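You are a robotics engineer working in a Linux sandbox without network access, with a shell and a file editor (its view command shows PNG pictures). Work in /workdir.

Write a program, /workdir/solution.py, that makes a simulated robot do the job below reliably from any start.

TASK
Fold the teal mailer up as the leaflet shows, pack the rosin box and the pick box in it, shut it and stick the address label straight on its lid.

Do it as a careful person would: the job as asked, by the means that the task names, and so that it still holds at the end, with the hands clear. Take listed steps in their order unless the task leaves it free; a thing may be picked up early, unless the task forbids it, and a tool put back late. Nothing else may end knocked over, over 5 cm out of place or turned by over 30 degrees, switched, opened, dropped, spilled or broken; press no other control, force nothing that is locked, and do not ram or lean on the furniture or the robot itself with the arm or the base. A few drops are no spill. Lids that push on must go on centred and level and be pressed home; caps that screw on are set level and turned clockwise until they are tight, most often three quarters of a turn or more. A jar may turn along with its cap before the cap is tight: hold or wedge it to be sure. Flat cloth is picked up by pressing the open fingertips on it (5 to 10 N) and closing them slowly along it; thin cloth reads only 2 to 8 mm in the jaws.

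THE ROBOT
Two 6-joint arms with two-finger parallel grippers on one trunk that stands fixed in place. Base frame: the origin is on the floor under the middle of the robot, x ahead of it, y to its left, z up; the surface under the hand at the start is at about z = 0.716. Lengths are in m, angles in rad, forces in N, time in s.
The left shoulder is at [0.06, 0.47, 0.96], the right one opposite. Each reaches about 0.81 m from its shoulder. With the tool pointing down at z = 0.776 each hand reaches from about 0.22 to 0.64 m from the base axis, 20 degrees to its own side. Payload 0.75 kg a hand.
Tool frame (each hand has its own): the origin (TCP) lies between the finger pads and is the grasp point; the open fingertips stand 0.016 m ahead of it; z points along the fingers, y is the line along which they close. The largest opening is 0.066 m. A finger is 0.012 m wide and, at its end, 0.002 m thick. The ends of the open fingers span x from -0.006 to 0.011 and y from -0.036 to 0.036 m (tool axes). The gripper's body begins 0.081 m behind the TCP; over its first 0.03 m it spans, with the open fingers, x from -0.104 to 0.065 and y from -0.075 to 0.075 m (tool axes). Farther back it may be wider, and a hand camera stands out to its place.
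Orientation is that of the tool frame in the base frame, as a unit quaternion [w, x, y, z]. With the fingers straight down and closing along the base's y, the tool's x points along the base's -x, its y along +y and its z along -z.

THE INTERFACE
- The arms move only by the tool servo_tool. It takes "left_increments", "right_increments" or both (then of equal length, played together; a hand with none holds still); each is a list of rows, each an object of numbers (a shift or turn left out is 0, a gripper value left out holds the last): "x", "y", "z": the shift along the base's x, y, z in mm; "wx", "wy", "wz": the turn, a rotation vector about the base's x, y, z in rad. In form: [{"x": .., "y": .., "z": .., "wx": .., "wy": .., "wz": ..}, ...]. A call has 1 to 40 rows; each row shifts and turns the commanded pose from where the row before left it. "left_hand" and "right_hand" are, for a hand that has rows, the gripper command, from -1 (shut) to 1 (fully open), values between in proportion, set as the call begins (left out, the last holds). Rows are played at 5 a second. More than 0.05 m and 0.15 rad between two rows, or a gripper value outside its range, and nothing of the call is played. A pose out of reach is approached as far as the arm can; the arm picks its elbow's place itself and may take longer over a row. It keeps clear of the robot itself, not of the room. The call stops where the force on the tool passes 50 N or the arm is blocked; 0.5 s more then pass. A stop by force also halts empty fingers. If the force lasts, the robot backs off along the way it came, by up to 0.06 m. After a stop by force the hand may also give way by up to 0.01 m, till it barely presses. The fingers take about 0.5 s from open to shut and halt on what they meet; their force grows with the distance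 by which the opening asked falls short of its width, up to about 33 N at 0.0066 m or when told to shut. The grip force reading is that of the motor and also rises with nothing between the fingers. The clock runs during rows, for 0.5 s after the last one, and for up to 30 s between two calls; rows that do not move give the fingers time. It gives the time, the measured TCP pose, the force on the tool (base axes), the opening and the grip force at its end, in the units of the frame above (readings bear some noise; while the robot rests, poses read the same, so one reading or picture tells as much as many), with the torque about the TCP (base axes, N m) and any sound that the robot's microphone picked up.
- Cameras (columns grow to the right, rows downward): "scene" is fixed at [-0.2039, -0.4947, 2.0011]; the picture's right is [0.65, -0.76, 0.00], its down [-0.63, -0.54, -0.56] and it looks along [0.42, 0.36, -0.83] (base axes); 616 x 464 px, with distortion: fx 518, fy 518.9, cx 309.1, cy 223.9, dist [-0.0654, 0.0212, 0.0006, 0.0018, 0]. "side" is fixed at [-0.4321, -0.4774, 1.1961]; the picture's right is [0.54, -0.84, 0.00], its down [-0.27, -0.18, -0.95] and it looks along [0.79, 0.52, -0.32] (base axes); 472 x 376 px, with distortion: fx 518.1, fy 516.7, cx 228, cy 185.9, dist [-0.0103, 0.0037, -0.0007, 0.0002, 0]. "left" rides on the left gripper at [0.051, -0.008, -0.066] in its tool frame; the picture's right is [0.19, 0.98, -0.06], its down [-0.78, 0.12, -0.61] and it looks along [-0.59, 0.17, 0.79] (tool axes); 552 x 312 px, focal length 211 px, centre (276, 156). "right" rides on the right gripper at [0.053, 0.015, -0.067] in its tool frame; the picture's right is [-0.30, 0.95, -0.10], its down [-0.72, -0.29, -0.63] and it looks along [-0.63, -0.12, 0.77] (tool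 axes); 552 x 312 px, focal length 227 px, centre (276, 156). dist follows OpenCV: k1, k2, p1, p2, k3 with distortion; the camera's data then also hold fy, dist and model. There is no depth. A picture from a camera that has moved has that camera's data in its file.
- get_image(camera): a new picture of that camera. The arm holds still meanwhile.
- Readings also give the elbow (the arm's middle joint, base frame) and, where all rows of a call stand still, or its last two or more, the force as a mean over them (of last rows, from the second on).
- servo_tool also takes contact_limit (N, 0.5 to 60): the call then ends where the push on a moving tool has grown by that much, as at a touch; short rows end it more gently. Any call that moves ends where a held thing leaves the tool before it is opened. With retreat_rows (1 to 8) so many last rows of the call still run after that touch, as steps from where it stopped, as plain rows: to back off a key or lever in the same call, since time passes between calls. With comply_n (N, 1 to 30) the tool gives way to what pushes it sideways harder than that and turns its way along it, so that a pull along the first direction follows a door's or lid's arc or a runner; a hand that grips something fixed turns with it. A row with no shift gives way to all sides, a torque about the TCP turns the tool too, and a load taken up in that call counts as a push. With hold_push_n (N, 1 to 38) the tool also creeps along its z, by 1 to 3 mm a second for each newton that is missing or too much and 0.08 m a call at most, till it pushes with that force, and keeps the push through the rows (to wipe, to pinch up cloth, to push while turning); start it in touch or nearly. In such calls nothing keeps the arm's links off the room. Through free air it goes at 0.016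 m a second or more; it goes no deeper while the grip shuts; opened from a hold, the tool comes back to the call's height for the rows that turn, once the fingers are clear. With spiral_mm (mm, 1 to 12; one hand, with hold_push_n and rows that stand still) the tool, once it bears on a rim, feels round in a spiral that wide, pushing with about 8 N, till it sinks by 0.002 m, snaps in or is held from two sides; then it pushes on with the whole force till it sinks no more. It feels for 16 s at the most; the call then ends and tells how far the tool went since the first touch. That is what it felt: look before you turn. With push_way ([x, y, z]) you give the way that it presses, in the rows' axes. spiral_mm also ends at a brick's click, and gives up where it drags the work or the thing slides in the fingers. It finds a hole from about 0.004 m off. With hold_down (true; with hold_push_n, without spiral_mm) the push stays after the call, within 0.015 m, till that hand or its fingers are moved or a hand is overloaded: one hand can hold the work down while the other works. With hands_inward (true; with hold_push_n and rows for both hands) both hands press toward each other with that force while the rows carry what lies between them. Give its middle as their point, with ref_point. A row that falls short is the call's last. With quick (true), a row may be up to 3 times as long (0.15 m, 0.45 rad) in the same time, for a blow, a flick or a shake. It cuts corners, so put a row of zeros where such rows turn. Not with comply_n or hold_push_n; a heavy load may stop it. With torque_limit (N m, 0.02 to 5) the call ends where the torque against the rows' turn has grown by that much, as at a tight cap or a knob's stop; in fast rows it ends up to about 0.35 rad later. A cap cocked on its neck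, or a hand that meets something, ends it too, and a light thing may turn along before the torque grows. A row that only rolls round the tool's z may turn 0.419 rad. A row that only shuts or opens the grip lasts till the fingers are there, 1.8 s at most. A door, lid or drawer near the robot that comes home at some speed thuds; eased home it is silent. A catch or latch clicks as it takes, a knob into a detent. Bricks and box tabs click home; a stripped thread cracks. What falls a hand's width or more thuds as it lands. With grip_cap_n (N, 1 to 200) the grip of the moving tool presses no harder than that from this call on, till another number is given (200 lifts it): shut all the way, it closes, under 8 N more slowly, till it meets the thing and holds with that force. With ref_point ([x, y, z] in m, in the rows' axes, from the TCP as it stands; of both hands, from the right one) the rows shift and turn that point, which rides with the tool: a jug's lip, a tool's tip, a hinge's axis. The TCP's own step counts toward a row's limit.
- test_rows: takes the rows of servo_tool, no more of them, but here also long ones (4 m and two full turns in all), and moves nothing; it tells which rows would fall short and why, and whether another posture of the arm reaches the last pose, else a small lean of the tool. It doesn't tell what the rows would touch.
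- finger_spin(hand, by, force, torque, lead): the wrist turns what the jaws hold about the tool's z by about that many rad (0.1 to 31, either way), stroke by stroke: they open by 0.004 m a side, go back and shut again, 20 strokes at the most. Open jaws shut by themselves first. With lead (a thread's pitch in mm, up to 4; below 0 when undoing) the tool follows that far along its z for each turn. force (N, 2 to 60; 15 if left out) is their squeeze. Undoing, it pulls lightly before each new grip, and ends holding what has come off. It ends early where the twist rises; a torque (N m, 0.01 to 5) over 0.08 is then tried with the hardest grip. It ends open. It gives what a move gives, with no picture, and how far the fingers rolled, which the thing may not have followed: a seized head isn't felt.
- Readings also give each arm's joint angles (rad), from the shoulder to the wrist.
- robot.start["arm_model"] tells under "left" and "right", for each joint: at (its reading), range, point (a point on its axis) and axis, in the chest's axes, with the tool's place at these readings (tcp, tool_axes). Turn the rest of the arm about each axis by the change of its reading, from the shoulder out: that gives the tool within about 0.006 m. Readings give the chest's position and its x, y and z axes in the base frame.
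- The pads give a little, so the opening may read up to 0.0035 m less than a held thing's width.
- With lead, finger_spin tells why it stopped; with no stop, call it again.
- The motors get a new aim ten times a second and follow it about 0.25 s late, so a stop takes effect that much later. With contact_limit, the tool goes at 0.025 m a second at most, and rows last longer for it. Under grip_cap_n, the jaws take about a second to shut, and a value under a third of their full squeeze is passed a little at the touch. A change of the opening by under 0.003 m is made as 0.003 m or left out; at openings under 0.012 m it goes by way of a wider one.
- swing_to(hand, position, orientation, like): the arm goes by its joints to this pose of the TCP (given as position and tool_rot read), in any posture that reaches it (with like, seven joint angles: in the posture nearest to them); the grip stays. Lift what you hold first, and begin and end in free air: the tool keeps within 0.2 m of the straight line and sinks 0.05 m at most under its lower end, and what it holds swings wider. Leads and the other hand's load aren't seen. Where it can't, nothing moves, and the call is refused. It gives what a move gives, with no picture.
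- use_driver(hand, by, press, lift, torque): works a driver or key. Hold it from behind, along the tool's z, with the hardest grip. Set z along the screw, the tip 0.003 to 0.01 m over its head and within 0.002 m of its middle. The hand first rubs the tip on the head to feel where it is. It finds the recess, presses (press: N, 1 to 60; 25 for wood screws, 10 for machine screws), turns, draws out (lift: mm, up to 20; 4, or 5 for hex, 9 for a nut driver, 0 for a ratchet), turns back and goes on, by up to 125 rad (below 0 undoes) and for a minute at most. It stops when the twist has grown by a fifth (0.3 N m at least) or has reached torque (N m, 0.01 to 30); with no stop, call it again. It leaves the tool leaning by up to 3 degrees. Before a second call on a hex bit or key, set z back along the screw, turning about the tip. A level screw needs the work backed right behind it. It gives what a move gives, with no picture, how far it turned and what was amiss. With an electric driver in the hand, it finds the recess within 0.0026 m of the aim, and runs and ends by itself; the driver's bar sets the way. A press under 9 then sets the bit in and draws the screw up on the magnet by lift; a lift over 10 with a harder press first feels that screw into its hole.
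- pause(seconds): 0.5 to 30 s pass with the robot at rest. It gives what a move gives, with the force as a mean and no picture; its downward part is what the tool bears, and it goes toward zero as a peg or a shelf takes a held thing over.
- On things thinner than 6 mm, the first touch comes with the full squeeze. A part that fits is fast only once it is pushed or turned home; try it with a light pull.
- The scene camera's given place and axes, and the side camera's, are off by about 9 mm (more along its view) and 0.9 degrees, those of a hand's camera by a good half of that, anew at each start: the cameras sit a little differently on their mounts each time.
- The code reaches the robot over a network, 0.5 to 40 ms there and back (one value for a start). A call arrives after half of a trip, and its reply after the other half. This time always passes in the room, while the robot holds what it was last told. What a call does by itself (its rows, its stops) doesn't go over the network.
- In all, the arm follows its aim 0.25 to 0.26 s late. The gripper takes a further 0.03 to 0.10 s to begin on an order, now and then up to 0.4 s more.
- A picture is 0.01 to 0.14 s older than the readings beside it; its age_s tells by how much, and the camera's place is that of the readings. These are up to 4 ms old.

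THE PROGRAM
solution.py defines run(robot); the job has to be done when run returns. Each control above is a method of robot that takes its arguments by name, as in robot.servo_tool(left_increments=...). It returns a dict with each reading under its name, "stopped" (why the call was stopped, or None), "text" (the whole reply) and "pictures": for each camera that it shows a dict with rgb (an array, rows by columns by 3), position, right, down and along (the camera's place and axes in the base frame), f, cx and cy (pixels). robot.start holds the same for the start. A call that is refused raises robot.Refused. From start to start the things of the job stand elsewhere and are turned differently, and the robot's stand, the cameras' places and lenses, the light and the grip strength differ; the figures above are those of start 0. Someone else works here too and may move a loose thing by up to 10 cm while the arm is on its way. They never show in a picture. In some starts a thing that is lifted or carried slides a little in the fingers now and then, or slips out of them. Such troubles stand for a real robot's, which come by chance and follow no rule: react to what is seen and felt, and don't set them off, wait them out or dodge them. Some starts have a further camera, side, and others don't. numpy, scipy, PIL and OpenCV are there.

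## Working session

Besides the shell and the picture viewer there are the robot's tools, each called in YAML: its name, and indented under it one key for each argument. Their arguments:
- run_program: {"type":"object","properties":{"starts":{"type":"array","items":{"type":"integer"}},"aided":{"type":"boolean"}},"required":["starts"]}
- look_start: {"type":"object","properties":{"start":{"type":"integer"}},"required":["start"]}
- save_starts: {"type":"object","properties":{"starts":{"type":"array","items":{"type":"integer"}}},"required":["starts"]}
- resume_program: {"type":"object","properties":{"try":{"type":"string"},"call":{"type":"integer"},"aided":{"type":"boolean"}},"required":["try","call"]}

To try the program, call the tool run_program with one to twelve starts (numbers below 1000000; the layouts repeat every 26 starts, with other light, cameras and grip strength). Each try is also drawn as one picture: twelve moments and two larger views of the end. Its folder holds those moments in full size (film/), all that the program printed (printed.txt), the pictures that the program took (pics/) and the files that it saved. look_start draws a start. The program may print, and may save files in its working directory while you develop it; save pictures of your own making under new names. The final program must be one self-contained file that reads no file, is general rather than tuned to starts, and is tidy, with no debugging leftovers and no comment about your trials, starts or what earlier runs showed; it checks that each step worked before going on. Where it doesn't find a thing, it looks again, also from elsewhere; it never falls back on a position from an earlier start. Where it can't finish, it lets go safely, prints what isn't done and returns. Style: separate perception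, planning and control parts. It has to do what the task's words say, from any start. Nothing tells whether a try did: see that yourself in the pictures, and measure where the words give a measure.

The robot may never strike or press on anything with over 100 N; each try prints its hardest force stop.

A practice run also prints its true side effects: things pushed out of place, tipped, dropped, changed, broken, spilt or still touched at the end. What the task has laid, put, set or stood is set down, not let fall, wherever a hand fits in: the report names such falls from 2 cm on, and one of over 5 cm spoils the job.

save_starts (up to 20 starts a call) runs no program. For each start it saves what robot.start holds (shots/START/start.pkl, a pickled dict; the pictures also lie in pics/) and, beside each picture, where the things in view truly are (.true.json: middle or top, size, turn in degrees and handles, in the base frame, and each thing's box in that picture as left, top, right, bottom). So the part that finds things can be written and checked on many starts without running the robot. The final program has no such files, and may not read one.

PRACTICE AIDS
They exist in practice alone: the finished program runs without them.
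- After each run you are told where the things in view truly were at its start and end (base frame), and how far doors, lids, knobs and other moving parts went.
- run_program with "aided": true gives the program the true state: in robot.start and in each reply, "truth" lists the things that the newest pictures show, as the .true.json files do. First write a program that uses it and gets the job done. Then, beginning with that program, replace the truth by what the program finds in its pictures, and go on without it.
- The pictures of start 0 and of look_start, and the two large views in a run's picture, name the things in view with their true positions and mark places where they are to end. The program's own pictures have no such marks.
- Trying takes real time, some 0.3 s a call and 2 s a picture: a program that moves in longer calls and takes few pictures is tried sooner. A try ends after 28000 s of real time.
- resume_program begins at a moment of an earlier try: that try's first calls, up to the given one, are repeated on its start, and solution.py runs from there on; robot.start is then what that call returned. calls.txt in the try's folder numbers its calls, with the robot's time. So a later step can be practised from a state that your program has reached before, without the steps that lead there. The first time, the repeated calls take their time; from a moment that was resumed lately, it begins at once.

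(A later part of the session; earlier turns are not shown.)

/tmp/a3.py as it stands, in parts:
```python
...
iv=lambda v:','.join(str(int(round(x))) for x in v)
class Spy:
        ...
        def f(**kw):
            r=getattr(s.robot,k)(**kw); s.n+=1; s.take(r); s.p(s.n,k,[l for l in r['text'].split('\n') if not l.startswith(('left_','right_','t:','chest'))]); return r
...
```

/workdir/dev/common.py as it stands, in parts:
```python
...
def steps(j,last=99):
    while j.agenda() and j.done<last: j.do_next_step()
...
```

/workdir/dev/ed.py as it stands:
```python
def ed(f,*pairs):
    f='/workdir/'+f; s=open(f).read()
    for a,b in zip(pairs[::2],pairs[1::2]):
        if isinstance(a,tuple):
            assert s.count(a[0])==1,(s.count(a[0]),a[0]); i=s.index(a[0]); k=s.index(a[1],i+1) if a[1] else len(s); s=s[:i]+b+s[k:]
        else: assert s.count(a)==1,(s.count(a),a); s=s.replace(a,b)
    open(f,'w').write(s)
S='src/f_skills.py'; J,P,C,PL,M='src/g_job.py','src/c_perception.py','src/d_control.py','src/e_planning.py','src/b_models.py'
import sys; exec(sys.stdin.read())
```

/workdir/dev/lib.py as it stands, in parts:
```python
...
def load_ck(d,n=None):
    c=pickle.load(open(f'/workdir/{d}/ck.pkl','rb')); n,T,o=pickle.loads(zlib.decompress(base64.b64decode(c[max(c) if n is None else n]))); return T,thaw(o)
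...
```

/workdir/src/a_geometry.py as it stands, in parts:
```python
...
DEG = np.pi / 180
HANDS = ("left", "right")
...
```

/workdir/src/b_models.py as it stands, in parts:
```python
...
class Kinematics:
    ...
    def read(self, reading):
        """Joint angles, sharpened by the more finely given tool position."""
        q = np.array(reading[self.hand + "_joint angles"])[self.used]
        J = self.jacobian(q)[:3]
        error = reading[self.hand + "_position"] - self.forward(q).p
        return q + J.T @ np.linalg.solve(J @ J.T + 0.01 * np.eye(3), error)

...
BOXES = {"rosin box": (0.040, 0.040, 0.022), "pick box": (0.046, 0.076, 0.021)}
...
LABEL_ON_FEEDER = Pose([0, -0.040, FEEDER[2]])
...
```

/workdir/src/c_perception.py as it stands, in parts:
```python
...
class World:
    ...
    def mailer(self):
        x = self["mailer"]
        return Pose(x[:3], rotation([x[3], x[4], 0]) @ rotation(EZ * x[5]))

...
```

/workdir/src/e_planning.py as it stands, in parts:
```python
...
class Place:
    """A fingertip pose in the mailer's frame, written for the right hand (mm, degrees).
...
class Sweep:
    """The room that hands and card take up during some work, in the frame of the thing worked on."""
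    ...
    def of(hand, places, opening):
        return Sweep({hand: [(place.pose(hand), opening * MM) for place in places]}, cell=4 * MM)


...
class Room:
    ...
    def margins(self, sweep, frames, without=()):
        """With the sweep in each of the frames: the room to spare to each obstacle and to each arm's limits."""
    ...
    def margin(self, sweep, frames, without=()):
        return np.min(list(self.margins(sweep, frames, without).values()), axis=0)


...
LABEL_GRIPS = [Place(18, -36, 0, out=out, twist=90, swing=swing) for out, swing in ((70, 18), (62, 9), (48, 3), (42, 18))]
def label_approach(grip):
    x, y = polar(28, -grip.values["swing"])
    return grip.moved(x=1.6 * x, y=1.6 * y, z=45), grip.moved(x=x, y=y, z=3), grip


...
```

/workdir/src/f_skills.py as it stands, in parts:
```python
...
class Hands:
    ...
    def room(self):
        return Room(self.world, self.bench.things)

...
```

```bash
cd /workdir && sed -n 1,420p src/c_perception.py
```

```text
# ======================================================================================
# Perception
# ======================================================================================

class View:
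    """One picture with its lens."""

    def __init__(self, camera, data):
        self.camera = camera
        self.rgb = cv2.GaussianBlur(np.asarray(data["rgb"], np.float32), (0, 0), 0.7)
        self.focal = np.array([data["f"], data.get("fy", data["f"])], float)
        self.centre = np.array([data["cx"], data["cy"]], float)
        if "dist" in data:
            lens = np.array([[self.focal[0], 0, self.centre[0]], [0, self.focal[1], self.centre[1]], [0, 0, 1]])
            self.rgb = cv2.undistort(self.rgb, lens, np.asarray(data["dist"], float))
        u, _, vt = np.linalg.svd(np.c_[data["right"], data["down"], data["along"]])
        self.stated = Pose(data["position"], u @ vt)
        self.pose = self.stated
        self.size = np.array(self.rgb.shape[1::-1])

    def project(self, points):
        local = (points - self.pose.p) @ self.pose.R
        return self.centre + self.focal * local[..., :2] / np.maximum(local[..., 2:], 1e-3)

    def rays(self, pixels):
        flat = (np.asarray(pixels, float) - self.centre) / self.focal
        return np.concatenate([flat, np.ones_like(flat[..., :1])], axis=-1) @ self.pose.R.T

    def on_level(self, pixels, height):
        rays = self.rays(pixels)
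        return self.pose.p + rays * (height - self.pose.p[2]) / np.minimum(rays[..., 2:], -1e-3)

    def shows(self, points, margin=4):
        pixels = self.project(points)
        ahead = (points - self.pose.p) @ self.pose.R[:, 2] > 0.02
        return ahead & np.all((pixels > margin) & (pixels < self.size - 1 - margin), axis=-1)

    def across(self, points, tangents, outwards):
        """Pixels of edge points, the edges' outward normals there, and pixels per metre along these."""
        pixels = self.project(points)
        along = unit(self.project(points + 1e-4 * tangents) - pixels)
        normals = np.c_[along[:, 1], -along[:, 0]]
        normals *= np.where(np.sum((self.project(points + 1e-4 * outwards) - pixels) * normals, 1) < 0, -1, 1)[:, None]
        slopes = np.stack([np.sum((self.project(points + 1e-5 * e) - pixels) * normals, 1) / 1e-5
                           for e in (EX, EY, EZ)], axis=1)
        return pixels, normals, slopes

    def silhouette(self, outlines):
        """A mask, at half the picture's size, of these convex outlines."""
        mask = np.zeros(self.rgb[::2, ::2].shape[:2], np.uint8)
        for corners in outlines:
            depth = (corners - self.pose.p) @ self.pose.R[:, 2] - 0.01
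            if depth.min() < 0:
                after, beyond = np.roll(corners, -1, axis=0), np.roll(depth, -1)
                cuts = corners + (after - corners) * (depth / (depth - beyond + 1e-12))[:, None]
                corners = np.vstack([corners[depth > 0], cuts[depth * beyond < 0]])
            if len(corners):
                cv2.fillConvexPoly(mask, cv2.convexHull((8 * self.project(corners)).astype(np.int32)), 1, shift=4)
        return mask

    @staticmethod
    def sample(image, pixels):
        return map_coordinates(image, [pixels[..., 1], pixels[..., 0]], order=1, mode="nearest")

    @cached_property
    def brightness(self):
        return self.rgb.max(axis=2)

    @cached_property
    def teal_excess(self):
        return self.rgb @ np.float32([-1, 0.65, 0.35])

    @cached_property
    def tealness(self):
        return self.teal_excess / (self.teal_excess + 2 * self.rgb[..., 0] + 30)

    @cached_property
    def teal_votes(self):
        """1 where the card shows, -1 where the table or the like does, 0 where the dark robot may hide either."""
        return (self.tealness > 0.12).astype(np.float32) - ((self.tealness < -0.03) & (self.brightness > 80))

    @cached_property
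    def teal_shares(self):
        beside_deck = self.silhouette([rectangle(DECK) + DECK[2] * EZ]) == 0
        return beside_deck * self.teal_votes[::2, ::2] / (np.sum(self.teal_votes > 0) / 4 + 500)

    @cached_property
    def chroma(self):
        return -np.diff(np.log(self.rgb + 4), axis=2)


def find_steps(view, pixels, normals, reach, signal, inside, outside):
    """Along each normal, the offset at which the signal drops from an inside to an outside pixel."""
    offsets = np.arange(-np.ceil(reach.max()) - 3, np.ceil(reach.max()) + 3.1, 0.5)
    lines = pixels[:, None] + offsets[None, :, None] * normals[:, None]
    drop = -gaussian_filter1d(view.sample(signal, lines), 1.5, axis=1, order=1)
    fits = np.roll(view.sample(inside.astype(np.float32), lines) > 0.5, 6, axis=1)
    fits &= np.roll(view.sample(outside.astype(np.float32), lines) > 0.5, -6, axis=1)
    fits &= (np.abs(offsets) <= reach[:, None]) & np.all((lines > 2) & (lines < view.size - 3), axis=2)
    fits &= (drop >= np.roll(drop, 1, axis=1)) & (drop >= np.roll(drop, -1, axis=1)) & (drop > 0.5)
    best = (drop * fits * np.exp(-(offsets / reach[:, None]) ** 2)).argmax(axis=1).clip(1, len(offsets) - 2)
    rows = np.arange(len(pixels))
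    before, peak, after = drop[rows, best - 1], drop[rows, best], drop[rows, best + 1]
    refined = offsets[best] + 0.25 * np.clip((before - after) / (before - 2 * peak + after - 1e-9), -2, 2)
    return refined, fits[rows, best]


def panel_edges(spacing=4 * MM):
    """Samples of the panels' edges: panel index, point, tangent and outward direction."""
    rows = []
    for index, panel in enumerate(PANELS.values()):
        for a, b in zip(panel.outline, np.roll(panel.outline, -1, axis=0)):
            length, tangent = np.linalg.norm(b - a), unit(b - a)
            rows += [(index, a + along * tangent, tangent, cross(tangent, EZ))
                     for along in np.arange(2.5 * MM, length - 2 * MM, spacing)]
    return tuple(np.array(column) for column in zip(*rows))


EDGES = panel_edges()


def card_points(creases):
    poses = panel_poses(Pose(), creases)
    return np.vstack([poses[name](EDGES[1][EDGES[0] == index]) for index, name in enumerate(PANELS)])


def card_hits(poses, origin, targets):
    """For rays from origin through the targets: how far (target = 1) each meets card, else infinity."""
    nearest = np.full(len(targets), np.inf)
    for name, panel in PANELS.items():
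        to_flat = poses[name].inverse()
        start = to_flat(origin)
        rays = to_flat(targets) - start
        reach = -start[2] / np.where(np.abs(rays[:, 2]) < 1e-9, 1e-9, rays[:, 2])
        hits = start[:2] + reach[:, None] * rays[:, :2]
        corners = panel.outline[:, :2]
        sides = np.roll(corners, -1, axis=0) - corners
        relative = hits[:, None] - corners
        inside = np.all(sides[:, 0] * relative[..., 1] - sides[:, 1] * relative[..., 0] >= 0, axis=1)
        nearest = np.where(inside & (reach > 0), np.minimum(nearest, reach), nearest)
    return nearest


class World:
    """A Kalman filter over the arms' and cameras' errors and the mailer's pose and creases.

    Its frame is near the base frame, with the table level.
    """

    DRIFT = np.array([2, 2, 3, 4, 4, 4]) * 1e-3

    def __init__(self, start):
        self.fixed = sorted(set(start["pictures"]) - set(HANDS))
        self.arms = {hand: Kinematics(start, hand) for hand in HANDS}
        self.joints = {hand: self.arms[hand].read(start) for hand in HANDS}
        self.travel = {hand: np.zeros(6) for hand in HANDS}
        self.opening = {hand: start[hand + "_width"] for hand in HANDS}
        self.mounts = {hand: self.arms[hand].forward(self.joints[hand]).inverse()
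                       * View(hand, start["pictures"][hand]).stated for hand in HANDS}
        spreads = {"mailer": [0.1, 0.1, 8 * MM, 1e-4, 1e-4, 1.0], "creases": [1e-3] * len(CREASES)}
        for camera in ("scene", "side"):
            spreads[camera] = [7 * MM] * 3 + [0.01] * 3
        for hand in HANDS:
            spreads[hand, "offset"] = [0.015, 0.02, 0.02, 0.03, 0.03, 0.03]
            spreads[hand, "drift"] = self.DRIFT
            spreads[hand, "backlash"] = [0.002] * 6
            spreads[hand, "flex"] = [1e-6, 1e-3, 3e-3, 0.015, 0.015, 0.03]
            spreads[hand, "base"] = [4 * MM] * 3 + [0.008] * 3
            spreads[hand, "mount"] = [4.5 * MM] * 3 + [0.006] * 3
        ends = np.cumsum([len(spread) for spread in spreads.values()])
        self.at = {key: np.arange(end - len(spreads[key]), end) for key, end in zip(spreads, ends)}
        self.at.update({name: self.at["creases"][[i]] for i, name in enumerate(CREASES)})
        self.state = np.zeros(ends[-1])
        self.cov = np.diag(np.concatenate(list(spreads.values())) ** 2)
        self.state[self.at["mailer"][2]] = 0.72
        for hand in HANDS:
            self.state[self.at[hand, "backlash"]] = 0.0015

    def __getitem__(self, key):
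        return self.state[self.at[key]]

    # ---- what the state says -----------------------------------------------------------

    @property
    def mailer(self):
        x = self["mailer"]
        return Pose(x[:3], rotation([x[3], x[4], 0]) @ rotation(EZ * x[5]))

    @property
    def table(self):
        return self["mailer"][2] - CARD / 2

    @property
    def creases(self):
        return dict(zip(CREASES, self["creases"]))

    def base(self, hand):
        error = self[hand, "base"]
        return Pose.about(self.arms[hand].points[0], error[3:], 1).shifted(error[:3])

    def joint_error(self, hand, q, travel):
        """True less read joint angles; travel is -1..1 by the way that each joint last went."""
        return (self[hand, "offset"] + self[hand, "drift"] - self[hand, "backlash"] * travel
                + self[hand, "flex"] * self.arms[hand].gravity(q))

    def true_joints(self, hand):
        return self.joints[hand] + self.joint_error(hand, self.joints[hand], self.travel[hand])

    def tool(self, hand):
        return self.base(hand) * self.arms[hand].forward(self.true_joints(hand))

    def tip(self, hand):
        return self.tool(hand) * TIP

    def mount(self, hand):
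        return self.mounts[hand].nudged(self[hand, "mount"])

    def place(self, view):
        """Give the view its best pose; returns how that pose moves with the state."""
        camera = view.camera
        motion = np.zeros((6, len(self.state)))
        if camera not in HANDS:
            view.pose = view.stated.nudged(self[camera])
            motion[:, self.at[camera]] = np.eye(6)
            return motion
        arm, tool = self.arms[camera], self.tool(camera)
        view.pose = tool * self.mount(camera)
        J = arm.jacobian(self.true_joints(camera), view.pose.p)
        by_base = np.eye(6)
        by_base[:3, 3:] = cross(np.eye(3), view.pose.p - arm.points[0]).T
        for part, block in (("offset", J), ("drift", J), ("backlash", -J * self.travel[camera]),
                            ("flex", J * arm.gravity(self.joints[camera])), ("base", by_base),
                            ("mount", np.kron(np.eye(2), tool.R))):
            motion[:, self.at[camera, part]] = block
        return motion

    def place_all(self, views):
        for view in views:
            self.place(view)
        return views

    # ---- what changes it ---------------------------------------------------------------

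    def follow(self, reading):
        """Take in the readings after a move."""
        for hand in HANDS:
            q = self.arms[hand].read(reading)
            moved = q - self.joints[hand]
            self.joints[hand] = q
            self.opening[hand] = reading[hand + "_width"]
            self.travel[hand] = np.clip(self.travel[hand] + moved / 0.005, -1, 1)
            kept = np.exp(-np.linalg.norm(moved) / 1.0)
            index = self.at[hand, "drift"]
            self.state[index] *= kept
            self.cov[index] *= kept
            self.cov[:, index] *= kept
            self.cov[index, index] += (1 - kept ** 2) * self.DRIFT ** 2

    def assume(self, index, values, spreads):
        self.state[index] = values
        self.cov[index] = 0
        self.cov[:, index] = 0
        self.cov[index, index] = np.square(spreads)

    def assume_mailer(self, pose, shift, turn):
        self.assume(self.at["mailer"][[0, 1, 5]], [pose.p[0], pose.p[1], pose.yaw], [shift, shift, turn])

    def loosen_mailer(self, shift, turn):
        index = self.at["mailer"][[0, 1, 5]]
        self.cov[index, index] += np.square([shift, shift, turn])

    def assume_creases(self, degrees, spread_degrees):
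        for name, angle in degrees.items():
            self.assume(self.at[name], angle * DEG, spread_degrees * DEG)

    def _fit(self, measure, rounds=(1, 0.7, 0.5, 0.3, 0.15, 0.07, 0, 0)):
        """Iterated robust update. measure(reach_of) gives residuals in pixels, their slopes by the
        state and the number of edge points looked for. Returns how many fit, and that number."""
        prior, information = self.state.copy(), np.linalg.inv(self.cov)
        for share in rounds:
            def reach_of(slopes):
                spread = np.sqrt(np.sum((slopes @ self.cov) * slopes, axis=1))
                return np.maximum(share * np.minimum(2.5 * spread, 45), 3.0)

            residuals, slopes, sought = measure(reach_of)
            if len(residuals) < 10:
                self.state = prior
                return 0, sought
            scale, step = reach_of(slopes) / 4, np.zeros_like(prior)
            for widen in (4, 2, 1, 1):
                weights = 1 / (1 + ((residuals - slopes @ step) / (widen * scale)) ** 2) / (1 + scale) ** 2
                total = information + (slopes.T * weights) @ slopes
                step = np.linalg.solve(total, (slopes.T * weights) @ residuals + information @ (prior - self.state))
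            self.state = self.state + step
        self.cov = np.linalg.inv(total)
        self.cov = (self.cov + self.cov.T) / 2
        return int(np.sum(np.abs(residuals - slopes @ step) < 1.2)), sought

    def _update(self, measure, least_share):
        before = self.state.copy(), self.cov.copy()
        good, sought = self._fit(measure)
        if good < least_share * sought:
            self.state, self.cov = before
        return good, sought

    def see_fingers(self, view):
        """Fit a hand camera's seat to the outline of that hand's open fingers."""
        hand = view.camera
        points, tangents, outwards = finger_outline(self.opening[hand])
        brightness = view.brightness

        def measure(reach_of):
            view.pose = self.mount(hand)
            pixels, normals, by_point = view.across(points, tangents, outwards)
            slopes = np.zeros((len(points), len(self.state)))
            slopes[:, self.at[hand, "mount"]] = -np.c_[by_point, cross(points - view.pose.p, by_point)]
            offsets, found = find_steps(view, pixels, normals, reach_of(slopes), -brightness,
                                        brightness < 75, brightness > 80)
            return offsets[found], slopes[found], len(points)

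        return self._update(measure, 0.6)

    def cover(self, views):
        """The votes for and against teal inside the mailer's silhouette; all the teal in a picture counts about 1."""
        poses = panel_poses(self.mailer, self.creases)
        outlines = [poses[name](panel.outline) for name, panel in PANELS.items()]
        return np.concatenate([view.teal_shares[view.silhouette(outlines) > 0] for view in views])

    def search_mailer(self, views):
        """Move the mailer and its unsure creases to where its silhouette covers the teal best."""
        spreads = np.sqrt(np.diag(self.cov))
        unsure = [i for i in self.at["creases"] if spreads[i] > 5 * DEG]
        index = np.r_[self.at["mailer"][[0, 1, 5]], unsure].astype(int)
        scale, expected = np.r_[0.03, 0.03, 0.15, spreads[unsure]], self.state[index]

        def worth(offsets):
            self.state[index] = expected + offsets * scale
            self.state[unsure] = self.state[unsure].clip(-45 * DEG, 105 * DEG)
            return self.cover(views).sum() - 0.004 * np.log1p(offsets ** 2).sum()

        shifts = np.linspace(-4, 4, 7)
        best = max((np.r_[x, y, np.zeros(len(index) - 2)] for x in shifts for y in shifts), key=worth)
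        for steps in ((0.5, 1, 2, 3, 4), (0.5, 1, 2), (0.25, 0.5, 1, 2, 3), (0.15, 0.4), (0.08, 0.25), (0.05, 0.15)):
            for way in np.eye(len(index)):
                best = max((best + step * way for step in np.r_[0, steps, np.negative(steps)]), key=worth)
        worth(best)
        self.assume(index, self.state[index], np.r_[7 * MM, 7 * MM, 0.04, np.full(len(unsure), 4.9 * DEG)])

    def see_mailer(self, view, least_share=0.3):
        """Fit everything to the mailer's outline against what lies behind it."""
        owners, flat_points, flat_tangents, flat_outwards = EDGES
        signal, tealness = view.teal_excess, view.tealness
        inside, outside = tealness > 0.1, (tealness < 0) & (view.brightness > 70)

        def measure(reach_of):
            camera_motion = self.place(view)
            poses = panel_poses(self.mailer, self.creases)
            turns = np.array([poses[name].R for name in PANELS])[owners]
            points = np.einsum("nij,nj->ni", turns, flat_points) + np.array([poses[name].p for name in PANELS])[owners]
            tangents, outwards = (np.einsum("nij,nj->ni", turns, v) for v in (flat_tangents, flat_outwards))
            sight = unit(view.pose.p - points)
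            facing = np.sum(sight * turns[:, :, 2], axis=1)
            points = points + turns[:, :, 2] * (np.sign(facing) * CARD / 2)[:, None]
            pixels, normals, by_point = view.across(points, tangents, outwards)
            keep = view.shows(points) & (np.abs(facing) > 0.15)
            for beyond in (5, 1.8 * MM * np.linalg.norm(by_point, axis=1, keepdims=True)):
                keep &= np.isinf(card_hits(poses, view.pose.p, view.pose.p + view.rays(pixels + beyond * normals)))
            keep &= view.sample(view.brightness, pixels) > 50
            if not keep.any():
                return [], [], 1
            points, by_point = points[keep], by_point[keep]
            slopes = -np.c_[by_point, cross(points - view.pose.p, by_point)] @ camera_motion
            slopes[:, self.at["mailer"]] = np.c_[by_point, cross(points - self.mailer.p, by_point)]
            for index, name in enumerate(PANELS):
                mine = owners[keep] == index
                while name != "floor" and mine.any():
                    panel = PANELS[name]
                    swing = cross(poses[name].R @ panel.axis, points[mine] - poses[name](panel.pivot))
                    slopes[mine, self.at[name][0]] = np.sum(swing * by_point[mine], axis=1)
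                    name = panel.parent
            offsets, found = find_steps(view, pixels[keep], normals[keep], reach_of(slopes), signal, inside, outside)
            return offsets[found], slopes[found], len(points)

        result = self._update(measure, least_share)
        self.place(view)
        return result

    def find_mailer(self, views, guesses):
        """Fit the mailer as it is believed to be or, if that does clearly better, with one of the guesses at its creases.

        Returns whether it looks like the pictures then.
        """
        before, trials = (self.state, self.cov), []
        for guess in ({}, *guesses):
            self.state, self.cov = copy.deepcopy(before)
            self.assume_creases(guess, 12)
            self.place_all(views)
            self.search_mailer(views)
            good, sought = np.sum([self.see_mailer(view) for view in views], axis=0)
            teal = self.cover(self.place_all(views)).sum() / len(views)
            trials.append(((0.95 if guess else 1) * good - sought / 3 + 4000 * teal, self.state, self.cov))
        _, self.state, self.cov = max(trials, key=lambda trial: trial[0])
        votes = self.cover(self.place_all(views))
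        return votes[votes > 0].sum() > 0.7 * np.abs(votes).sum()


class Chart:
    """A grid of cells in the x-y plane of a pose, onto which pictures are laid."""

    def __init__(self, pose, reach, cell):
        self.cell = cell
        self.xs, self.ys = (np.arange(-round(r / cell), round(r / cell) + 1) * cell for r in reach)
        self.points = pose(np.stack(np.meshgrid(self.xs, self.ys, 0), axis=-1)[:, :, 0])

    @staticmethod
    def level(height):
        return Chart(Pose([0.45, 0, height]), (0.5, 0.76), 4 * MM)

    def lay(self, view, image):
        return view.sample(image.astype(np.float32), view.project(self.points)) * view.shows(self.points)
```

```bash
cd /workdir && sed -n 420,640p src/c_perception.py; cat dev/lib.py; cat dev/x.sh dev/b.sh dev/sum.sh dev/lab.sh
```

```text
        return view.sample(image.astype(np.float32), view.project(self.points)) * view.shows(self.points)

    def edges(self, view):
        """How plainly the picture's colour steps along x, and along y."""
        colours = np.array([self.lay(view, channel) for channel in np.moveaxis(np.sqrt(view.rgb), 2, 0)])
        steps = np.linalg.norm(np.gradient(colours, axis=(2, 1)), axis=1) * view.shows(self.points, 8)
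        return np.clip(steps - steps[::-1], 0, 1) ** 0.5

    def match(self, layers, yaws):
        """The best score and pose of a pattern; each layer pairs evidence with weighted outlines."""
        half = int(max(np.abs(outline).max() for _, parts in layers for outline, _ in parts) * 1.42 / self.cell)
        best = (-np.inf, None)
        for yaw in yaws:
            scores = 1
            for evidence, parts in layers:
                shape = np.zeros((2 * half + 1,) * 2, np.float32)
                for outline, weight in parts:
                    corners = (outline @ rotation(EZ * yaw).T)[:, :2] / self.cell + half
                    cv2.fillConvexPoly(shape, np.round(corners * 16).astype(np.int32), weight, shift=4)
                fits = cv2.filter2D(evidence.astype(np.float32), -1, shape / shape[shape > 0].sum(), borderType=cv2.BORDER_CONSTANT)
                scores *= np.maximum(fits, 0) ** (1 / len(layers))
            _, score, _, (column, line) = cv2.minMaxLoc(scores)
            if score > best[0]:
                best = score, Pose(self.points[line, column], rotation(EZ * yaw))
        return best


def locate_blank(world, views):
    """A score and the rough pose of the flat blank: its shape matched to the teal seen on the table."""
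    chart = Chart.level(world.table + CARD)
    evidence = sum(chart.lay(view, view.teal_votes) for view in views)
    return chart.match([(evidence, [(panel.outline, 1) for panel in PANELS.values()])], np.arange(-180, 180, 3) * DEG)


def fit_rectangle(views, guess, size, play, reach, turns):
    """The level rectangle near the guess whose sides show best in the pictures.

    Its size may differ by the share play. Gives its pose, its size and how plain its weakest side is.
    """
    best = (-np.inf,)
    for turn in turns:
        frame = guess.turned(turn)
        chart = Chart(frame, np.array(size[:2]) / 2 + reach, 1 * MM)
        edges = np.mean([chart.edges(view) for view in views], axis=0)
        found = []
        for axis, (places, others) in enumerate(((chart.xs, chart.ys), (chart.ys, chart.xs))):
            profile = np.compress(np.abs(others) < 0.45 * size[1 - axis], edges[axis], axis).mean(axis=axis)
            pairs = np.sqrt(profile * profile[:, None] + 1e-6) * (np.abs((places - places[:, None]) / size[axis] - 1) <= play)
            pairs *= np.exp(-((places + places[:, None]) / 0.045) ** 2)
            sides = list(np.unravel_index(pairs.argmax(), pairs.shape))
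            found.append((pairs.max(), places[sides].mean(), np.ptp(places[sides]), profile[sides].min()))
        scores, middle, sides, plain = np.array(found).T
        if scores.sum() > best[0]:
            best = scores.sum(), frame * Pose([*middle, 0]), sides, plain.min()
    return best[1:]


def trace_rectangle(views, guess, size, play):
    """fit_rectangle from coarse to fine."""
    guess, sides, _ = fit_rectangle(views, guess, size, play, 16 * MM, np.arange(-21, 22, 3) * DEG)
    return fit_rectangle(views, guess, sides, 0.06, 4 * MM, np.arange(-3, 3.1, 0.5) * DEG)


class Bench:
    """What lies on the table besides the mailer, told by how it differs from the table's colour."""

    def __init__(self, world, views):
        """The views show the flat blank; the table's colour in each camera is taken from around it."""
        self.world = world
        self.things = {}    # poses of the middles of their footprints
        self.chart, self.bare = Chart.level(world.table), None
        ring = world.mailer(EDGES[1] + 20 * MM * EDGES[3])
        samples = {}
        for view in views:
            column, line = view.project(ring[view.shows(ring)]).astype(int).T
            samples.setdefault(view.camera, []).extend(view.chroma[line, column][view.teal_votes[line, column] < 0])
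        self.wood = {camera: np.median(found, axis=0) for camera, found in samples.items() if len(found) > 20}

    def tint(self, view):
        """Each pixel's colour along the table's (1 = the same) and across it."""
        wood = self.wood[view.camera]
        return view.chroma @ wood / (wood @ wood), view.chroma @ [wood[1], -wood[0]] / (wood @ wood)

    def share(self, views, height, test):
        """For each cell at this height above the table: the share of the pictures in which it passes the test."""
        chart = Chart.level(self.world.table + height)
        passed, seen = 0, 0.5
        for view in views:
            if view.camera in self.wood:
                passes = test(view)
                passed, seen = passed + chart.lay(view, passes), seen + chart.lay(view, passes | (view.brightness > 75))
        return passed / seen

    def is_bare(self, view):
        along, across = self.tint(view)
        return (np.abs(along - 1.15) < 0.55) & (np.abs(across) < 0.25) & (view.brightness > 60) | (view.teal_votes > 0)

    def is_white(self, view):
        return (self.tint(view)[0] < 0.6) & (view.rgb.min(axis=2) > 120) & (view.tealness < 0.08)

    def is_red(self, view):
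        redder, yellower = np.moveaxis(view.chroma - self.wood[view.camera], 2, 0)
        return (redder > 0.25) & (redder > yellower + 0.3) & (view.brightness > 50)

    def is_yellow(self, view):
        redder, yellower = np.moveaxis(view.chroma - self.wood[view.camera], 2, 0)
        return (yellower - 1.5 * redder > 0.25) & (yellower > -0.1) & (view.brightness > 70) & (view.tealness < 0)

    def map_table(self, views):
        self.bare = np.clip(4 * (self.share(views, 0, self.is_bare) - 0.4), -1, 1)

    def note(self, name, found, least):
        score, pose = found
        if score > least:
            self.things[name] = pose
        return score > least

    def find_stand(self):
        rim = rectangle(STAND, 0.03) * [1, 0.7, 1] - [0, 0.3 * (STAND[1] / 2 + 0.03), 0]
        return self.note("stand", self.chart.match([(-self.bare, [(rim, -3), (rectangle(STAND), 1)])],
                                                   np.arange(-130, -49, 2) * DEG), 0.7)

    def find_wall(self):
        bare = np.where(self.chart.points[..., 0] < 0.55, 1, self.bare)
        if "stand" in self.things:
            bare[np.all(np.abs(self.things["stand"].inverse()(self.chart.points)) < np.array(STAND) / 2 + 0.02, axis=2)] = 1
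        strip = rectangle((0.7, 0.08))
        return self.note("wall", self.chart.match([(-bare, [(strip + 0.04 * EY, 1), (strip - 0.04 * EY, -1)])],
                                                  np.arange(-120, -59, 3) * DEG), 1.3)

    def find_feeder(self, views):
        """A white patch on a block; of the best matches, that on which a hand camera sees the label's edges."""
        white, found = self.share(views, FEEDER[2], self.is_white), []
        for _ in range(3):
            score, pose = self.chart.match([(-self.bare, [(rectangle(FEEDER, 0.025), -1), (rectangle(FEEDER), 1)]),
                                            (white, [(rectangle(FEEDER, 0.04), -0.15), (LABEL_ON_FEEDER(rectangle(LABEL)), 1)])],
                                           np.arange(-180, 180, 4) * DEG)
            label = pose * LABEL_ON_FEEDER
            plain = max(trace_rectangle([view], label, LABEL, 0.08)[2] for view in views if view.camera in HANDS)
            found.append(((score + plain) / 2, pose))
            white *= np.linalg.norm((self.chart.points - label.p)[..., :2], axis=2) > 0.08
        return self.note("feeder", max(found, key=lambda each: each[0]), 0.45)

    def match_box(self, name, views):
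        """A box shows coloured ends with a white band between them, and table or card around it."""
        size = BOXES[name]
        top, band = rectangle(size), rectangle(size) * [1, BOX_BAND, 1]
        ring, rim = rectangle(size, 0.03), (rectangle(size, 0.006), 0)
        colour, white, bare = (self.share(views, size[2], test)
                               for test in (self.is_red if name == "rosin box" else self.is_yellow, self.is_white, self.is_bare))
        return self.chart.match([(colour, [(ring, -0.2), rim, (top, 1), (band, 0)]), (white, [(ring, -0.2), rim, (band, 1)]),
                                 (bare, [(ring, 1), rim])], np.arange(0, 180, 10) * DEG)

    def find_box(self, name, views):
        groups = [views] + [[view] for view in views if view.camera in HANDS]
        return self.note(name, max((self.match_box(name, group) for group in groups), key=lambda found: found[0]), 0.15)

    def follow_box(self, name, views):
        """Notice if views that were not aimed at a box plainly show that it has been shifted."""
        score, pose = self.match_box(name, views)
        if name in self.things and 25 * MM < np.linalg.norm(pose.p - self.things[name].p) < 120 * MM:
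            self.note(name, (score, pose), 0.35)

    def spot_box(self, name, view, guess):
        """A score and the pose of a box's top near the guess, turned any way: by its edges and those of its band."""
        width, length = np.array(BOXES[name][:2]) / (2 * MM)
        strokes = [(0, x, y) for x in (-1, 1) for y in (-0.4, 0.4)] + [(1, 0, y) for y in (-1, -BOX_BAND, BOX_BAND, 1)]
        red, found = self.is_red(view), []
        for turn in np.arange(-90, 90, 6) * DEG:
            chart = Chart(guess.turned(turn), (0.1, 0.1), 2 * MM)
            sides, ends = chart.edges(view)
            lines = (cv2.dilate(cv2.blur(sides, (1, int(length / 2))), np.ones((1, 3))),
                     cv2.dilate(cv2.blur(ends, (int(0.9 * width), 1)), np.ones((3, 1))))
            scores = np.mean([shift(np.abs(lines[axis]) ** 0.5, (y * length / 2, x * width / 2), order=0)
                              for axis, x, y in strokes], axis=0) ** 2
            scores *= (cv2.blur(chart.lay(view, red), (17, 17)) > 0.03) == (name == "rosin box")
            least_turn = wrap(turn, np.pi / 2) if width == length else turn
            found.append((scores.max(), Pose(chart.points.reshape(-1, 3)[scores.argmax()], guess.turned(least_turn).R)))
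        return max(found, key=lambda each: each[0])

    def trace_box(self, name, view):
        """Sharpen a box's pose from a close view. Returns whether it is there."""
        lift = BOXES[name][2] * EZ
        score, top = self.spot_box(name, view, self.things[name].shifted(lift))
        top = fit_rectangle([view], top, BOXES[name], 0.12, 7 * MM, np.arange(-6, 6.1, 1) * DEG)[0]
        return self.note(name, (score, top.shifted(-lift)), 0.68)

    def packed(self, name):
        """Whether the box lies between the mailer's walls, clear of where the lid's flaps go."""
        if name not in self.things or self.world.creases["front"] < 45 * DEG:
            return False
        corners = (self.world.mailer.inverse() * self.things[name])(rectangle(BOXES[name]))
        return bool(np.all(np.abs(corners[:, :2]) < [78 * MM, 52 * MM]))

    def shows_label(self, view, pose):
        return Chart(pose, np.array(LABEL) / 2, 2 * MM).lay(view, self.is_white(view)).mean() > 0.15

    def trace_label(self, views):
        """Sharpen the feeder's pose, height included, from close views of the label on it."""
        guess = self.things["feeder"] * LABEL_ON_FEEDER
        chart = Chart(Pose(guess.p), (0.16, 0.16), 2 * MM)
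        white = np.mean([chart.lay(view, self.is_white(view)) for view in views], axis=0)
        score, found = chart.match([(white, [(rectangle(LABEL, 0.015), -0.7), (rectangle(LABEL), 1)])],
                                   guess.yaw + np.arange(-45, 46, 3) * DEG)
        if not self.note("feeder", (score, found * LABEL_ON_FEEDER.inverse()), 0.4):
            found = guess
        fits = [trace_rectangle([view], found, LABEL, 0.08) for view in views]
        weight = 0.05 * np.outer(EZ, EZ)
        pull = weight @ guess.p
        for view, (pose, _, _) in zip(views, fits):
            sight = unit(pose.p - view.pose.p)
            across = np.eye(3) - np.outer(sight, sight)
            weight, pull = weight + across, pull + across @ pose.p
        label = Pose(np.linalg.solve(weight, pull), fits[0][0].toward(fits[-1][0], 0.5).R)
        return self.note("feeder", (min(plain for _, _, plain in fits), label * LABEL_ON_FEEDER.inverse()), 0.55)


import glob,pickle,sys,json,os
src=''.join(open(f).read() for f in sorted(glob.glob('/workdir/src/*.py')))+open('/workdir/dev/devlib.py').read()
exec(compile(src,'all','exec'),globals())
def load_pics(d):
    P=pickle.load(open(f'/workdir/{d}/pics.pkl' if d[0]!='/' else d+'/pics.pkl','rb'))
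    for p in P:
        if p['data']['rgb'].ndim<3: p['data']['rgb']=cv2.imdecode(p['data']['rgb'],1)
        p['world']=thaw(pickle.loads(p['world']))
    return P
def load_ck(d,n=None):
    c=pickle.load(open(f'/workdir/{d}/ck.pkl','rb')); n,T,o=pickle.loads(zlib.decompress(base64.b64decode(c[max(c) if n is None else n]))); return T,thaw(o)
def views_of(d):
    P=load_pics(d); T,j=load_ck(d); W=j.world; out=[]
    for p in P:
        v=View(p['camera'],p['data']); w=p['world']; s=W.state.copy()
        for h in HANDS: s[W.at[h,'drift']]=0
        w.state=s; w.place(v); v.n=p['n']; out.append(v)
    return out,W,T
S12=(0,2,3,5,6,7,13,15,16,19,23,25)

def allck(d):
    c=pickle.load(open(f'{d}/ck.pkl','rb'))
    def get(n):
        if n in c: r=pickle.loads(zlib.decompress(base64.b64decode(c[n]))); return r[1],thaw(r[2])
    return get,sorted(c)
#!/bin/bash
# x.sh run call : experiment X(j) of /tmp/x.py from a checkpoint
cd /workdir; dev/b.sh "X(j)" runs/$1 $2; cat /tmp/x.py >> solution.py
#!/bin/bash
# b.sh "python statements using j" [run dir, call] : build solution.py for the robot
cd /workdir; (cat src/*.py dev/devlib.py dev/common.py; echo "def main(robot):"; echo "    j=begin(robot); $1") > solution.py
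if [ -n "$3" ]; then python3 -c "
import pickle;c=pickle.load(open('$2/ck.pkl','rb'))
assert $3 in c,sorted(c)
print('\nSTATE=%r'%c[$3])" >> solution.py; elif [ -n "$2" ]; then echo "STATE='$(tail -1 $2)'" >> solution.py; fi; python3 -m py_compile solution.py
#!/bin/bash
# sum.sh [run number] : troubles and end state of each try of a batch
cd /workdir; R=${1:-$(ls runs | tail -1 | cut -c1-3)}
for d in runs/${R}_*; do echo "== $d $(grep -c '^# [0-9]* \(drag\|carry\)' $d/log.txt) slides; last $(grep '^#' $d/log.txt | tail -1)"; grep -E "TROUBLE|WRONG|EXC|passed its limit|blocked|out of reach" $d/log.txt | grep -v "swing tour\|inspect recover" | sed 's/|.*stopped in/ stopped in/; s/(the readings.*//' | cut -c1-140 | head -${HEAD:-8}; done
cd /workdir; d=$(ls -d runs/* | tail -1); echo $d; grep -E "^#|A[0-9]|TROU|EXC|tight|reach|note" $d/log.txt | grep -v snap | sed 's/ front=.* M/ M/; s/ R[0-9]*,[-0-9]*,7[^A]*/ /' | cut -c1-130; python3 dev/lab.py
```

```bash
cd /workdir && cat dev/common.py; cat dev/l.sh; CUT=170 dev/l.sh 086_start45 555 600 | head -50; cat /tmp/x.py
```

```text
def sync(w,spread=1): w.assume_creases({n:SPY.T['teal mailer '+t]['now'] for n,t in TN.items() if 'teal mailer '+t in SPY.T},spread)
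def now(n): return SPY.T['teal mailer '+TN[n]]['now']
def pp(p): return f"{iv(p.p[:2]*1e3)}/{p.yaw/DEG:.0f}" if p else '-'
def traced(cls,name,show=None):
    f=getattr(cls,name)
    def g(self,*a,**k):
        if not isinstance(self,Rehearsal): SPY.p('#',SPY.n,name,*[pp(x) if isinstance(x,Pose) else x for x in (*a,*k.values()) if isinstance(x,(str,Pose))]); autock(self.arms)
        return f(self,*a,**k)
    g.__name__=name; setattr(cls,name,g)
def steps(j,last=99):
    while j.agenda() and j.done<last: j.do_next_step()
def begin(robot,quick=True):
    global plan_stations
    for n in 'raise_back_wall fold_back_wall fold_front_wall fold_ears fold_side pinch square_front lock_side fold_tuck fold_wing shut_lid'.split(): traced(Folding,n)
    for n in 'drag take_box put_box pack lay_label press_label find_label nudge_feeder'.split(): traced(Handling,n)
    for n in 'look_around recover'.split(): traced(Job,n)
    ps,note,init=plan_stations,Bench.note,Trouble.__init__
    def plan_stations(*a):
        r=ps(*a)
        if r[0][0]: SPY.p('  plan',*[h[0].upper()+(pp(s) if s else '') for s,h in r])
        return r
    def _note(self,name,found,least):
        t=SPY.T.get({'feeder':'address label'}.get(name,name)); p=found[1]*LABEL_ON_FEEDER if name=='feeder' else found[1]
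        if least!=.35 or found[0]>.28 and t and np.linalg.norm((p.p-t['centre'])[:2])>.015: SPY.p('  note',name,f'{found[0]:.2f}',pp(p),*([f"err {iv((p.p-t['centre'])*1e3)}/{wrap(p.yaw/DEG-t['yaw'],90):.0f}"] if t else []))
        return note(self,name,found,least)
    survey=Hands.survey
    def _survey(self,*h,**k):
        r=survey(self,*h,**k)
        if 'teal mailer' in SPY.T:
            bad={n:now(n) for n,t in TN.items() if 'teal mailer '+t in SPY.T and abs(now(n)-self.angle(n))>(25 if n[-3:] in('ear','top','ner') else 8)}
            if bad: SPY.p('  WRONG',*[f'{SHORT[n]} {self.angle(n):.0f} is {v:.0f}' for n,v in bad.items()])
        else: SPY.p('  est',pp(self.world.mailer),*[f'{SHORT[n]}={self.angle(n):.0f}' for n in TN if abs(self.angle(n))>3])
        return r
    def _init(self,*a):
        init(self,*a); SPY.p('TROUBLE',SPY.n,*a,'<',*[f.name for f in traceback.extract_stack()[::-1] if f.name not in 'g _init check move _move go fly settle reach'.split()][:2])
    Bench.note,Hands.survey,Trouble.__init__=_note,_survey,_init
    j=restore() if 'STATE' in globals() else Job(robot)
    SPY.job=j; SPY.world=j.world; return j
def ft(j,h):
    w=j.world; t=w.mailer.inverse()*w.tip(h); o=w.opening[h]/2; SPY.p('   tips',(t([[0,-o,0],[0,o,0]])*1e3).round(1).tolist(),'ff',j.arms.reading[h+'_finger_force'])
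#!/bin/bash
# l.sh dir first last : log lines of these calls
D=$1; [ -d "$D" ] || D=/workdir/runs/$1
awk -v a=$2 -v b=$3 '{ if ($1 ~ /^[0-9]+$/) n=$1; else if ($1=="#") n=$2; if (n>=a && n<=b) print }' $D/log.txt | grep -v "pause \[''\]\|pause \[\]" | sed 's/(the readings are from.*//' | cut -c1-${CUT:-170}
555 L -226,-71,150 w66.1 |
556 R 147,-19,98 w60.0 | RT=93
557 R 226,-71,150 w65.8 |
  see 811/1042 801/1074 716/1074 760/1139 err -6,3/-0.0
# 561 find_label right
562 R 220,-177,148 |
564 R 260,-214,138 |
  note feeder 0.82 268,-235/-125 err -3,4,0/-0
  note feeder 0.90 268,-236/-124 err -3,3,1/1
566 R 225,-72,150 |
  see 857/1081 857/1083 err -6,3/-0.1 lid+6
# 570 lay_label left
TROUBLE 570 the left hand cannot reach where it has to go < swing see_feeder
# 570 recover
571 L -240,-82,233 e2,0,1 |
572 L -287,-55,261 |
573 R 240,-84,233 |
574 R 302,-158,261 |
  see 1031/1161 1029/1154 1029/1154 err -6,3/0.2 lid+6
# 578 look_around
579 L -182,-32,211 |
581 L -331,-6,210 |
583 L -484,2,208 e-2,1,-2 |
585 L -289,-52,261 |
586 R 210,-102,210 |
588 R 358,-130,210 |
590 R 502,-176,209 |
592 R 303,-160,261 |
  note feeder 0.84 270,-231/-128 err -1,8,0/-3
595 L -225,-71,149 |
596 R 225,-72,152 |
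  see 845/1051 836/1068 err -6,3/0.0 lid+8
# 600 lay_label left
TROUBLE 600 the left hand cannot reach where it has to go < swing see_feeder
# 600 recover

def X(j):
    j.do_next_step()
```

```bash
cd /workdir && cat > /tmp/t1.py <<'E'
exec(open('dev/lib.py').read())
for d,n in (('runs/086_start45',570),('runs/086_start49',638)):
    T,j=load_ck(d,n); f=j.bench.things['feeder']; room=j.room
    print(d,iv(f.p*1e3),f.yaw/DEG,'label',iv((f*LABEL_ON_FEEDER).p*1e3),'mailer',iv(j.world.mailer.p*1e3),j.world.mailer.yaw/DEG)
    for g in LABEL_GRIPS:
        for h in HANDS:
            m=room.margins(Sweep.of(h,label_approach(g),20),[f*LABEL_ON_FEEDER],("feeder","label",*BOXES))
            k=min(m,key=lambda k:m[k][0]); print('  ',h,g.values['out'],g.values['swing'],k,round(m[k][0]*1e3), 'arm',round(m[h][0]*1e3))
    for p in (Place(-10, -10, 75, fore=-8, twist=90), Place(45, -5, 65, out=46, fore=-10, twist=90),Place(0, -10, 75, out=20,fore=-8, twist=90),Place(10, -10, 75, out=30,fore=-8, twist=90),Place(10, -10, 75, out=30,fore=-8, twist=0),Place(10, -10, 60, out=45,fore=-8, twist=180)):
        print('  view',{k:v for k,v in p.values.items() if v},[round(room.margins(Sweep.of(h,[p],66),[f*LABEL_ON_FEEDER])[h][0]*1e3) for h in HANDS],[round(room.margin(Sweep.of(h,[p],66),[f*LABEL_ON_FEEDER])[0]*1e3) for h in HANDS])
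E
python3 /tmp/t1.py; sed -n 1,206p src/b_models.py | grep -n "def ease" -A22
```

```text
runs/086_start45 301,-259,722 -124.49999999999996 label 268,-236,797 mailer 404,25,723 -80.07149444941776
   left 70 18 left 26 arm 26
   right 70 18 robot's deck -68 arm 66
   left 62 9 left 13 arm 13
   right 62 9 robot's deck -55 arm 26
   left 48 3 left -14 arm -14
   right 48 3 robot's deck -30 arm -1
   left 42 18 left 25 arm 25
   right 42 18 robot's deck -18 arm 36
  view {'x': -10, 'y': -10, 'z': 75, 'fore': -8, 'twist': 90} [-25, 88] [-25, 74]
  view {'x': 45, 'y': -5, 'z': 65, 'out': 46, 'fore': -10, 'twist': 90} [-25, 37] [-25, 4]
  view {'y': -10, 'z': 75, 'out': 20, 'fore': -8, 'twist': 90} [-25, 48] [-25, 48]
  view {'x': 10, 'y': -10, 'z': 75, 'out': 30, 'fore': -8, 'twist': 90} [-25, 29] [-25, 29]
  view {'x': 10, 'y': -10, 'z': 75, 'out': 30, 'fore': -8} [-25, 29] [-25, 29]
  view {'x': 10, 'y': -10, 'z': 60, 'out': 45, 'fore': -8, 'twist': 180} [-25, 27] [-25, -7]
runs/086_start49 271,-280,730 -118.99999999999993 label 236,-261,805 mailer 406,22,729 -88.16765204101482
   left 70 18 robot's deck -8 arm 31
   right 70 18 robot's deck -66 arm 53
   left 62 9 robot's deck 7 arm 22
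   right 62 9 robot's deck -50 arm 20
   left 48 3 left -4 arm -4
   right 48 3 right arm's foot -36 arm -2
   left 42 18 robot's deck 22 arm 22
   right 42 18 robot's deck -21 arm 38
  view {'x': -10, 'y': -10, 'z': 75, 'fore': -8, 'twist': 90} [-25, 89] [-25, 62]
  view {'x': 45, 'y': -5, 'z': 65, 'out': 46, 'fore': -10, 'twist': 90} [-25, 55] [-25, -14]
  view {'y': -10, 'z': 75, 'out': 20, 'fore': -8, 'twist': 90} [-25, 54] [-25, 49]
  view {'x': 10, 'y': -10, 'z': 75, 'out': 30, 'fore': -8, 'twist': 90} [-25, 41] [-25, 27]
  view {'x': 10, 'y': -10, 'z': 75, 'out': 30, 'fore': -8} [-25, 41] [-25, 39]
  view {'x': 10, 'y': -10, 'z': 60, 'out': 45, 'fore': -8, 'twist': 180} [-25, 35] [-25, -17]
73:    def ease(self, positions, turns):
74-        """For many tool poses at once: how far the joints stay from their limits and from straight."""
75-        shoulder, elbow, wrist = self.points[[1, 2, 4]]
76-        upper, fore = np.linalg.norm(elbow - shoulder), np.linalg.norm(wrist - elbow)
77-        span = positions + turns @ self.tool.inverse()(wrist) - shoulder
78-        bend = np.arccos(np.clip((np.sum(span ** 2, axis=-1) - upper ** 2 - fore ** 2) / (2 * upper * fore), -1, 1))
79-        slope = angle_between(span, EZ) - np.arctan2(fore * np.sin(bend), upper + fore * np.cos(bend))
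80-        outward = unit(span * [1, 1, 0])
81-        forearm = outward * np.sin(slope + bend)[..., None] + EZ * np.cos(slope + bend)[..., None]
82-        hinge, flexion = cross(forearm, turns[..., 2]), angle_between(forearm, turns[..., 2])
83-        most = self.limits[:, 1]
84-        return np.min([bend - 0.25, 2 * (most[1] - self.rest[1] + angle_between(elbow - shoulder, EZ) - slope),
85-                       most[3] - angle_between(hinge, cross(EZ, outward)), most[4] - flexion, flexion - 0.12,
86-                       most[5] - angle_between(hinge, turns[..., 1])], axis=0)
87-
88-    def read(self, reading):
89-        """Joint angles, sharpened by the more finely given tool position."""
90-        q = np.array(reading[self.hand + "_joint angles"])[self.used]
91-        J = self.jacobian(q)[:3]
92-        error = reading[self.hand + "_position"] - self.forward(q).p
93-        return q + J.T @ np.linalg.solve(J @ J.T + 0.01 * np.eye(3), error)
94-
95-    def gravity(self, q):
```

```bash
cd /workdir && python3 dev/ed.py <<'E'
ed(PL,'''def label_approach(grip):''','''LABEL_VIEWS = [Place(-10, -10, 75, fore=-8, twist=90), Place(45, -5, 65, out=46, fore=-10, twist=90),
               Place(40, -45, 45, out=38, twist=90, swing=24), Place(55, -42, 38, out=52, twist=90, swing=16)]


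def plan_label_views(room, hand, label):
    """The two best places that the hand can look at the label from."""
    return sorted(LABEL_VIEWS, key=lambda place: -min(room.margin(Sweep.of(hand, [place], 66), [label])[0], 0))[:2]


def label_approach(grip):''', '''(48, 3), (42, 18))]


LABEL_VIEWS''','''(48, 3), (42, 18))]
LABEL_VIEWS''')
ed(S,'''for place in (Place(-10, -10, 75, fore=-8, twist=90), Place(45, -5, 65, out=46, fore=-10, twist=90)):''','''for place in plan_label_views(self.room, hand, label):''')
E
cat > /tmp/t1.py <<'E'
exec(open('dev/lib.py').read())
for d,n in (('runs/086_start45',570),('runs/086_start49',638)):
    T,j=load_ck(d,n); f=j.bench.things['feeder']; room=j.room
    for p in LABEL_VIEWS:
        print('  view',{k:v for k,v in p.values.items() if v},[round(room.margins(Sweep.of(h,[p],66),[f*LABEL_ON_FEEDER])[h][0]*1e3) for h in HANDS],[round(room.margin(Sweep.of(h,[p],66),[f*LABEL_ON_FEEDER])[0]*1e3) for h in HANDS])
E
python3 /tmp/t1.py; cat > /tmp/x.py <<'E'

def X(j):
    steps(j)
E
dev/x.sh 086_start45 570
```

```text
  view {'x': -10, 'y': -10, 'z': 75, 'fore': -8, 'twist': 90} [-25, 88] [-25, 74]
  view {'x': 45, 'y': -5, 'z': 65, 'out': 46, 'fore': -10, 'twist': 90} [-25, 37] [-25, 4]
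  view {'x': 40, 'y': -45, 'z': 45, 'out': 38, 'twist': 90, 'swing': 24} [49, 34] [41, 2]
  view {'x': 55, 'y': -42, 'z': 38, 'out': 52, 'twist': 90, 'swing': 16} [60, 66] [31, -12]
  view {'x': -10, 'y': -10, 'z': 75, 'fore': -8, 'twist': 90} [-25, 89] [-25, 62]
  view {'x': 45, 'y': -5, 'z': 65, 'out': 46, 'fore': -10, 'twist': 90} [-25, 55] [-25, -14]
  view {'x': 40, 'y': -45, 'z': 45, 'out': 38, 'twist': 90, 'swing': 24} [43, 27] [36, -1]
  view {'x': 55, 'y': -42, 'z': 38, 'out': 52, 'twist': 90, 'swing': 16} [44, 64] [31, -22]
```

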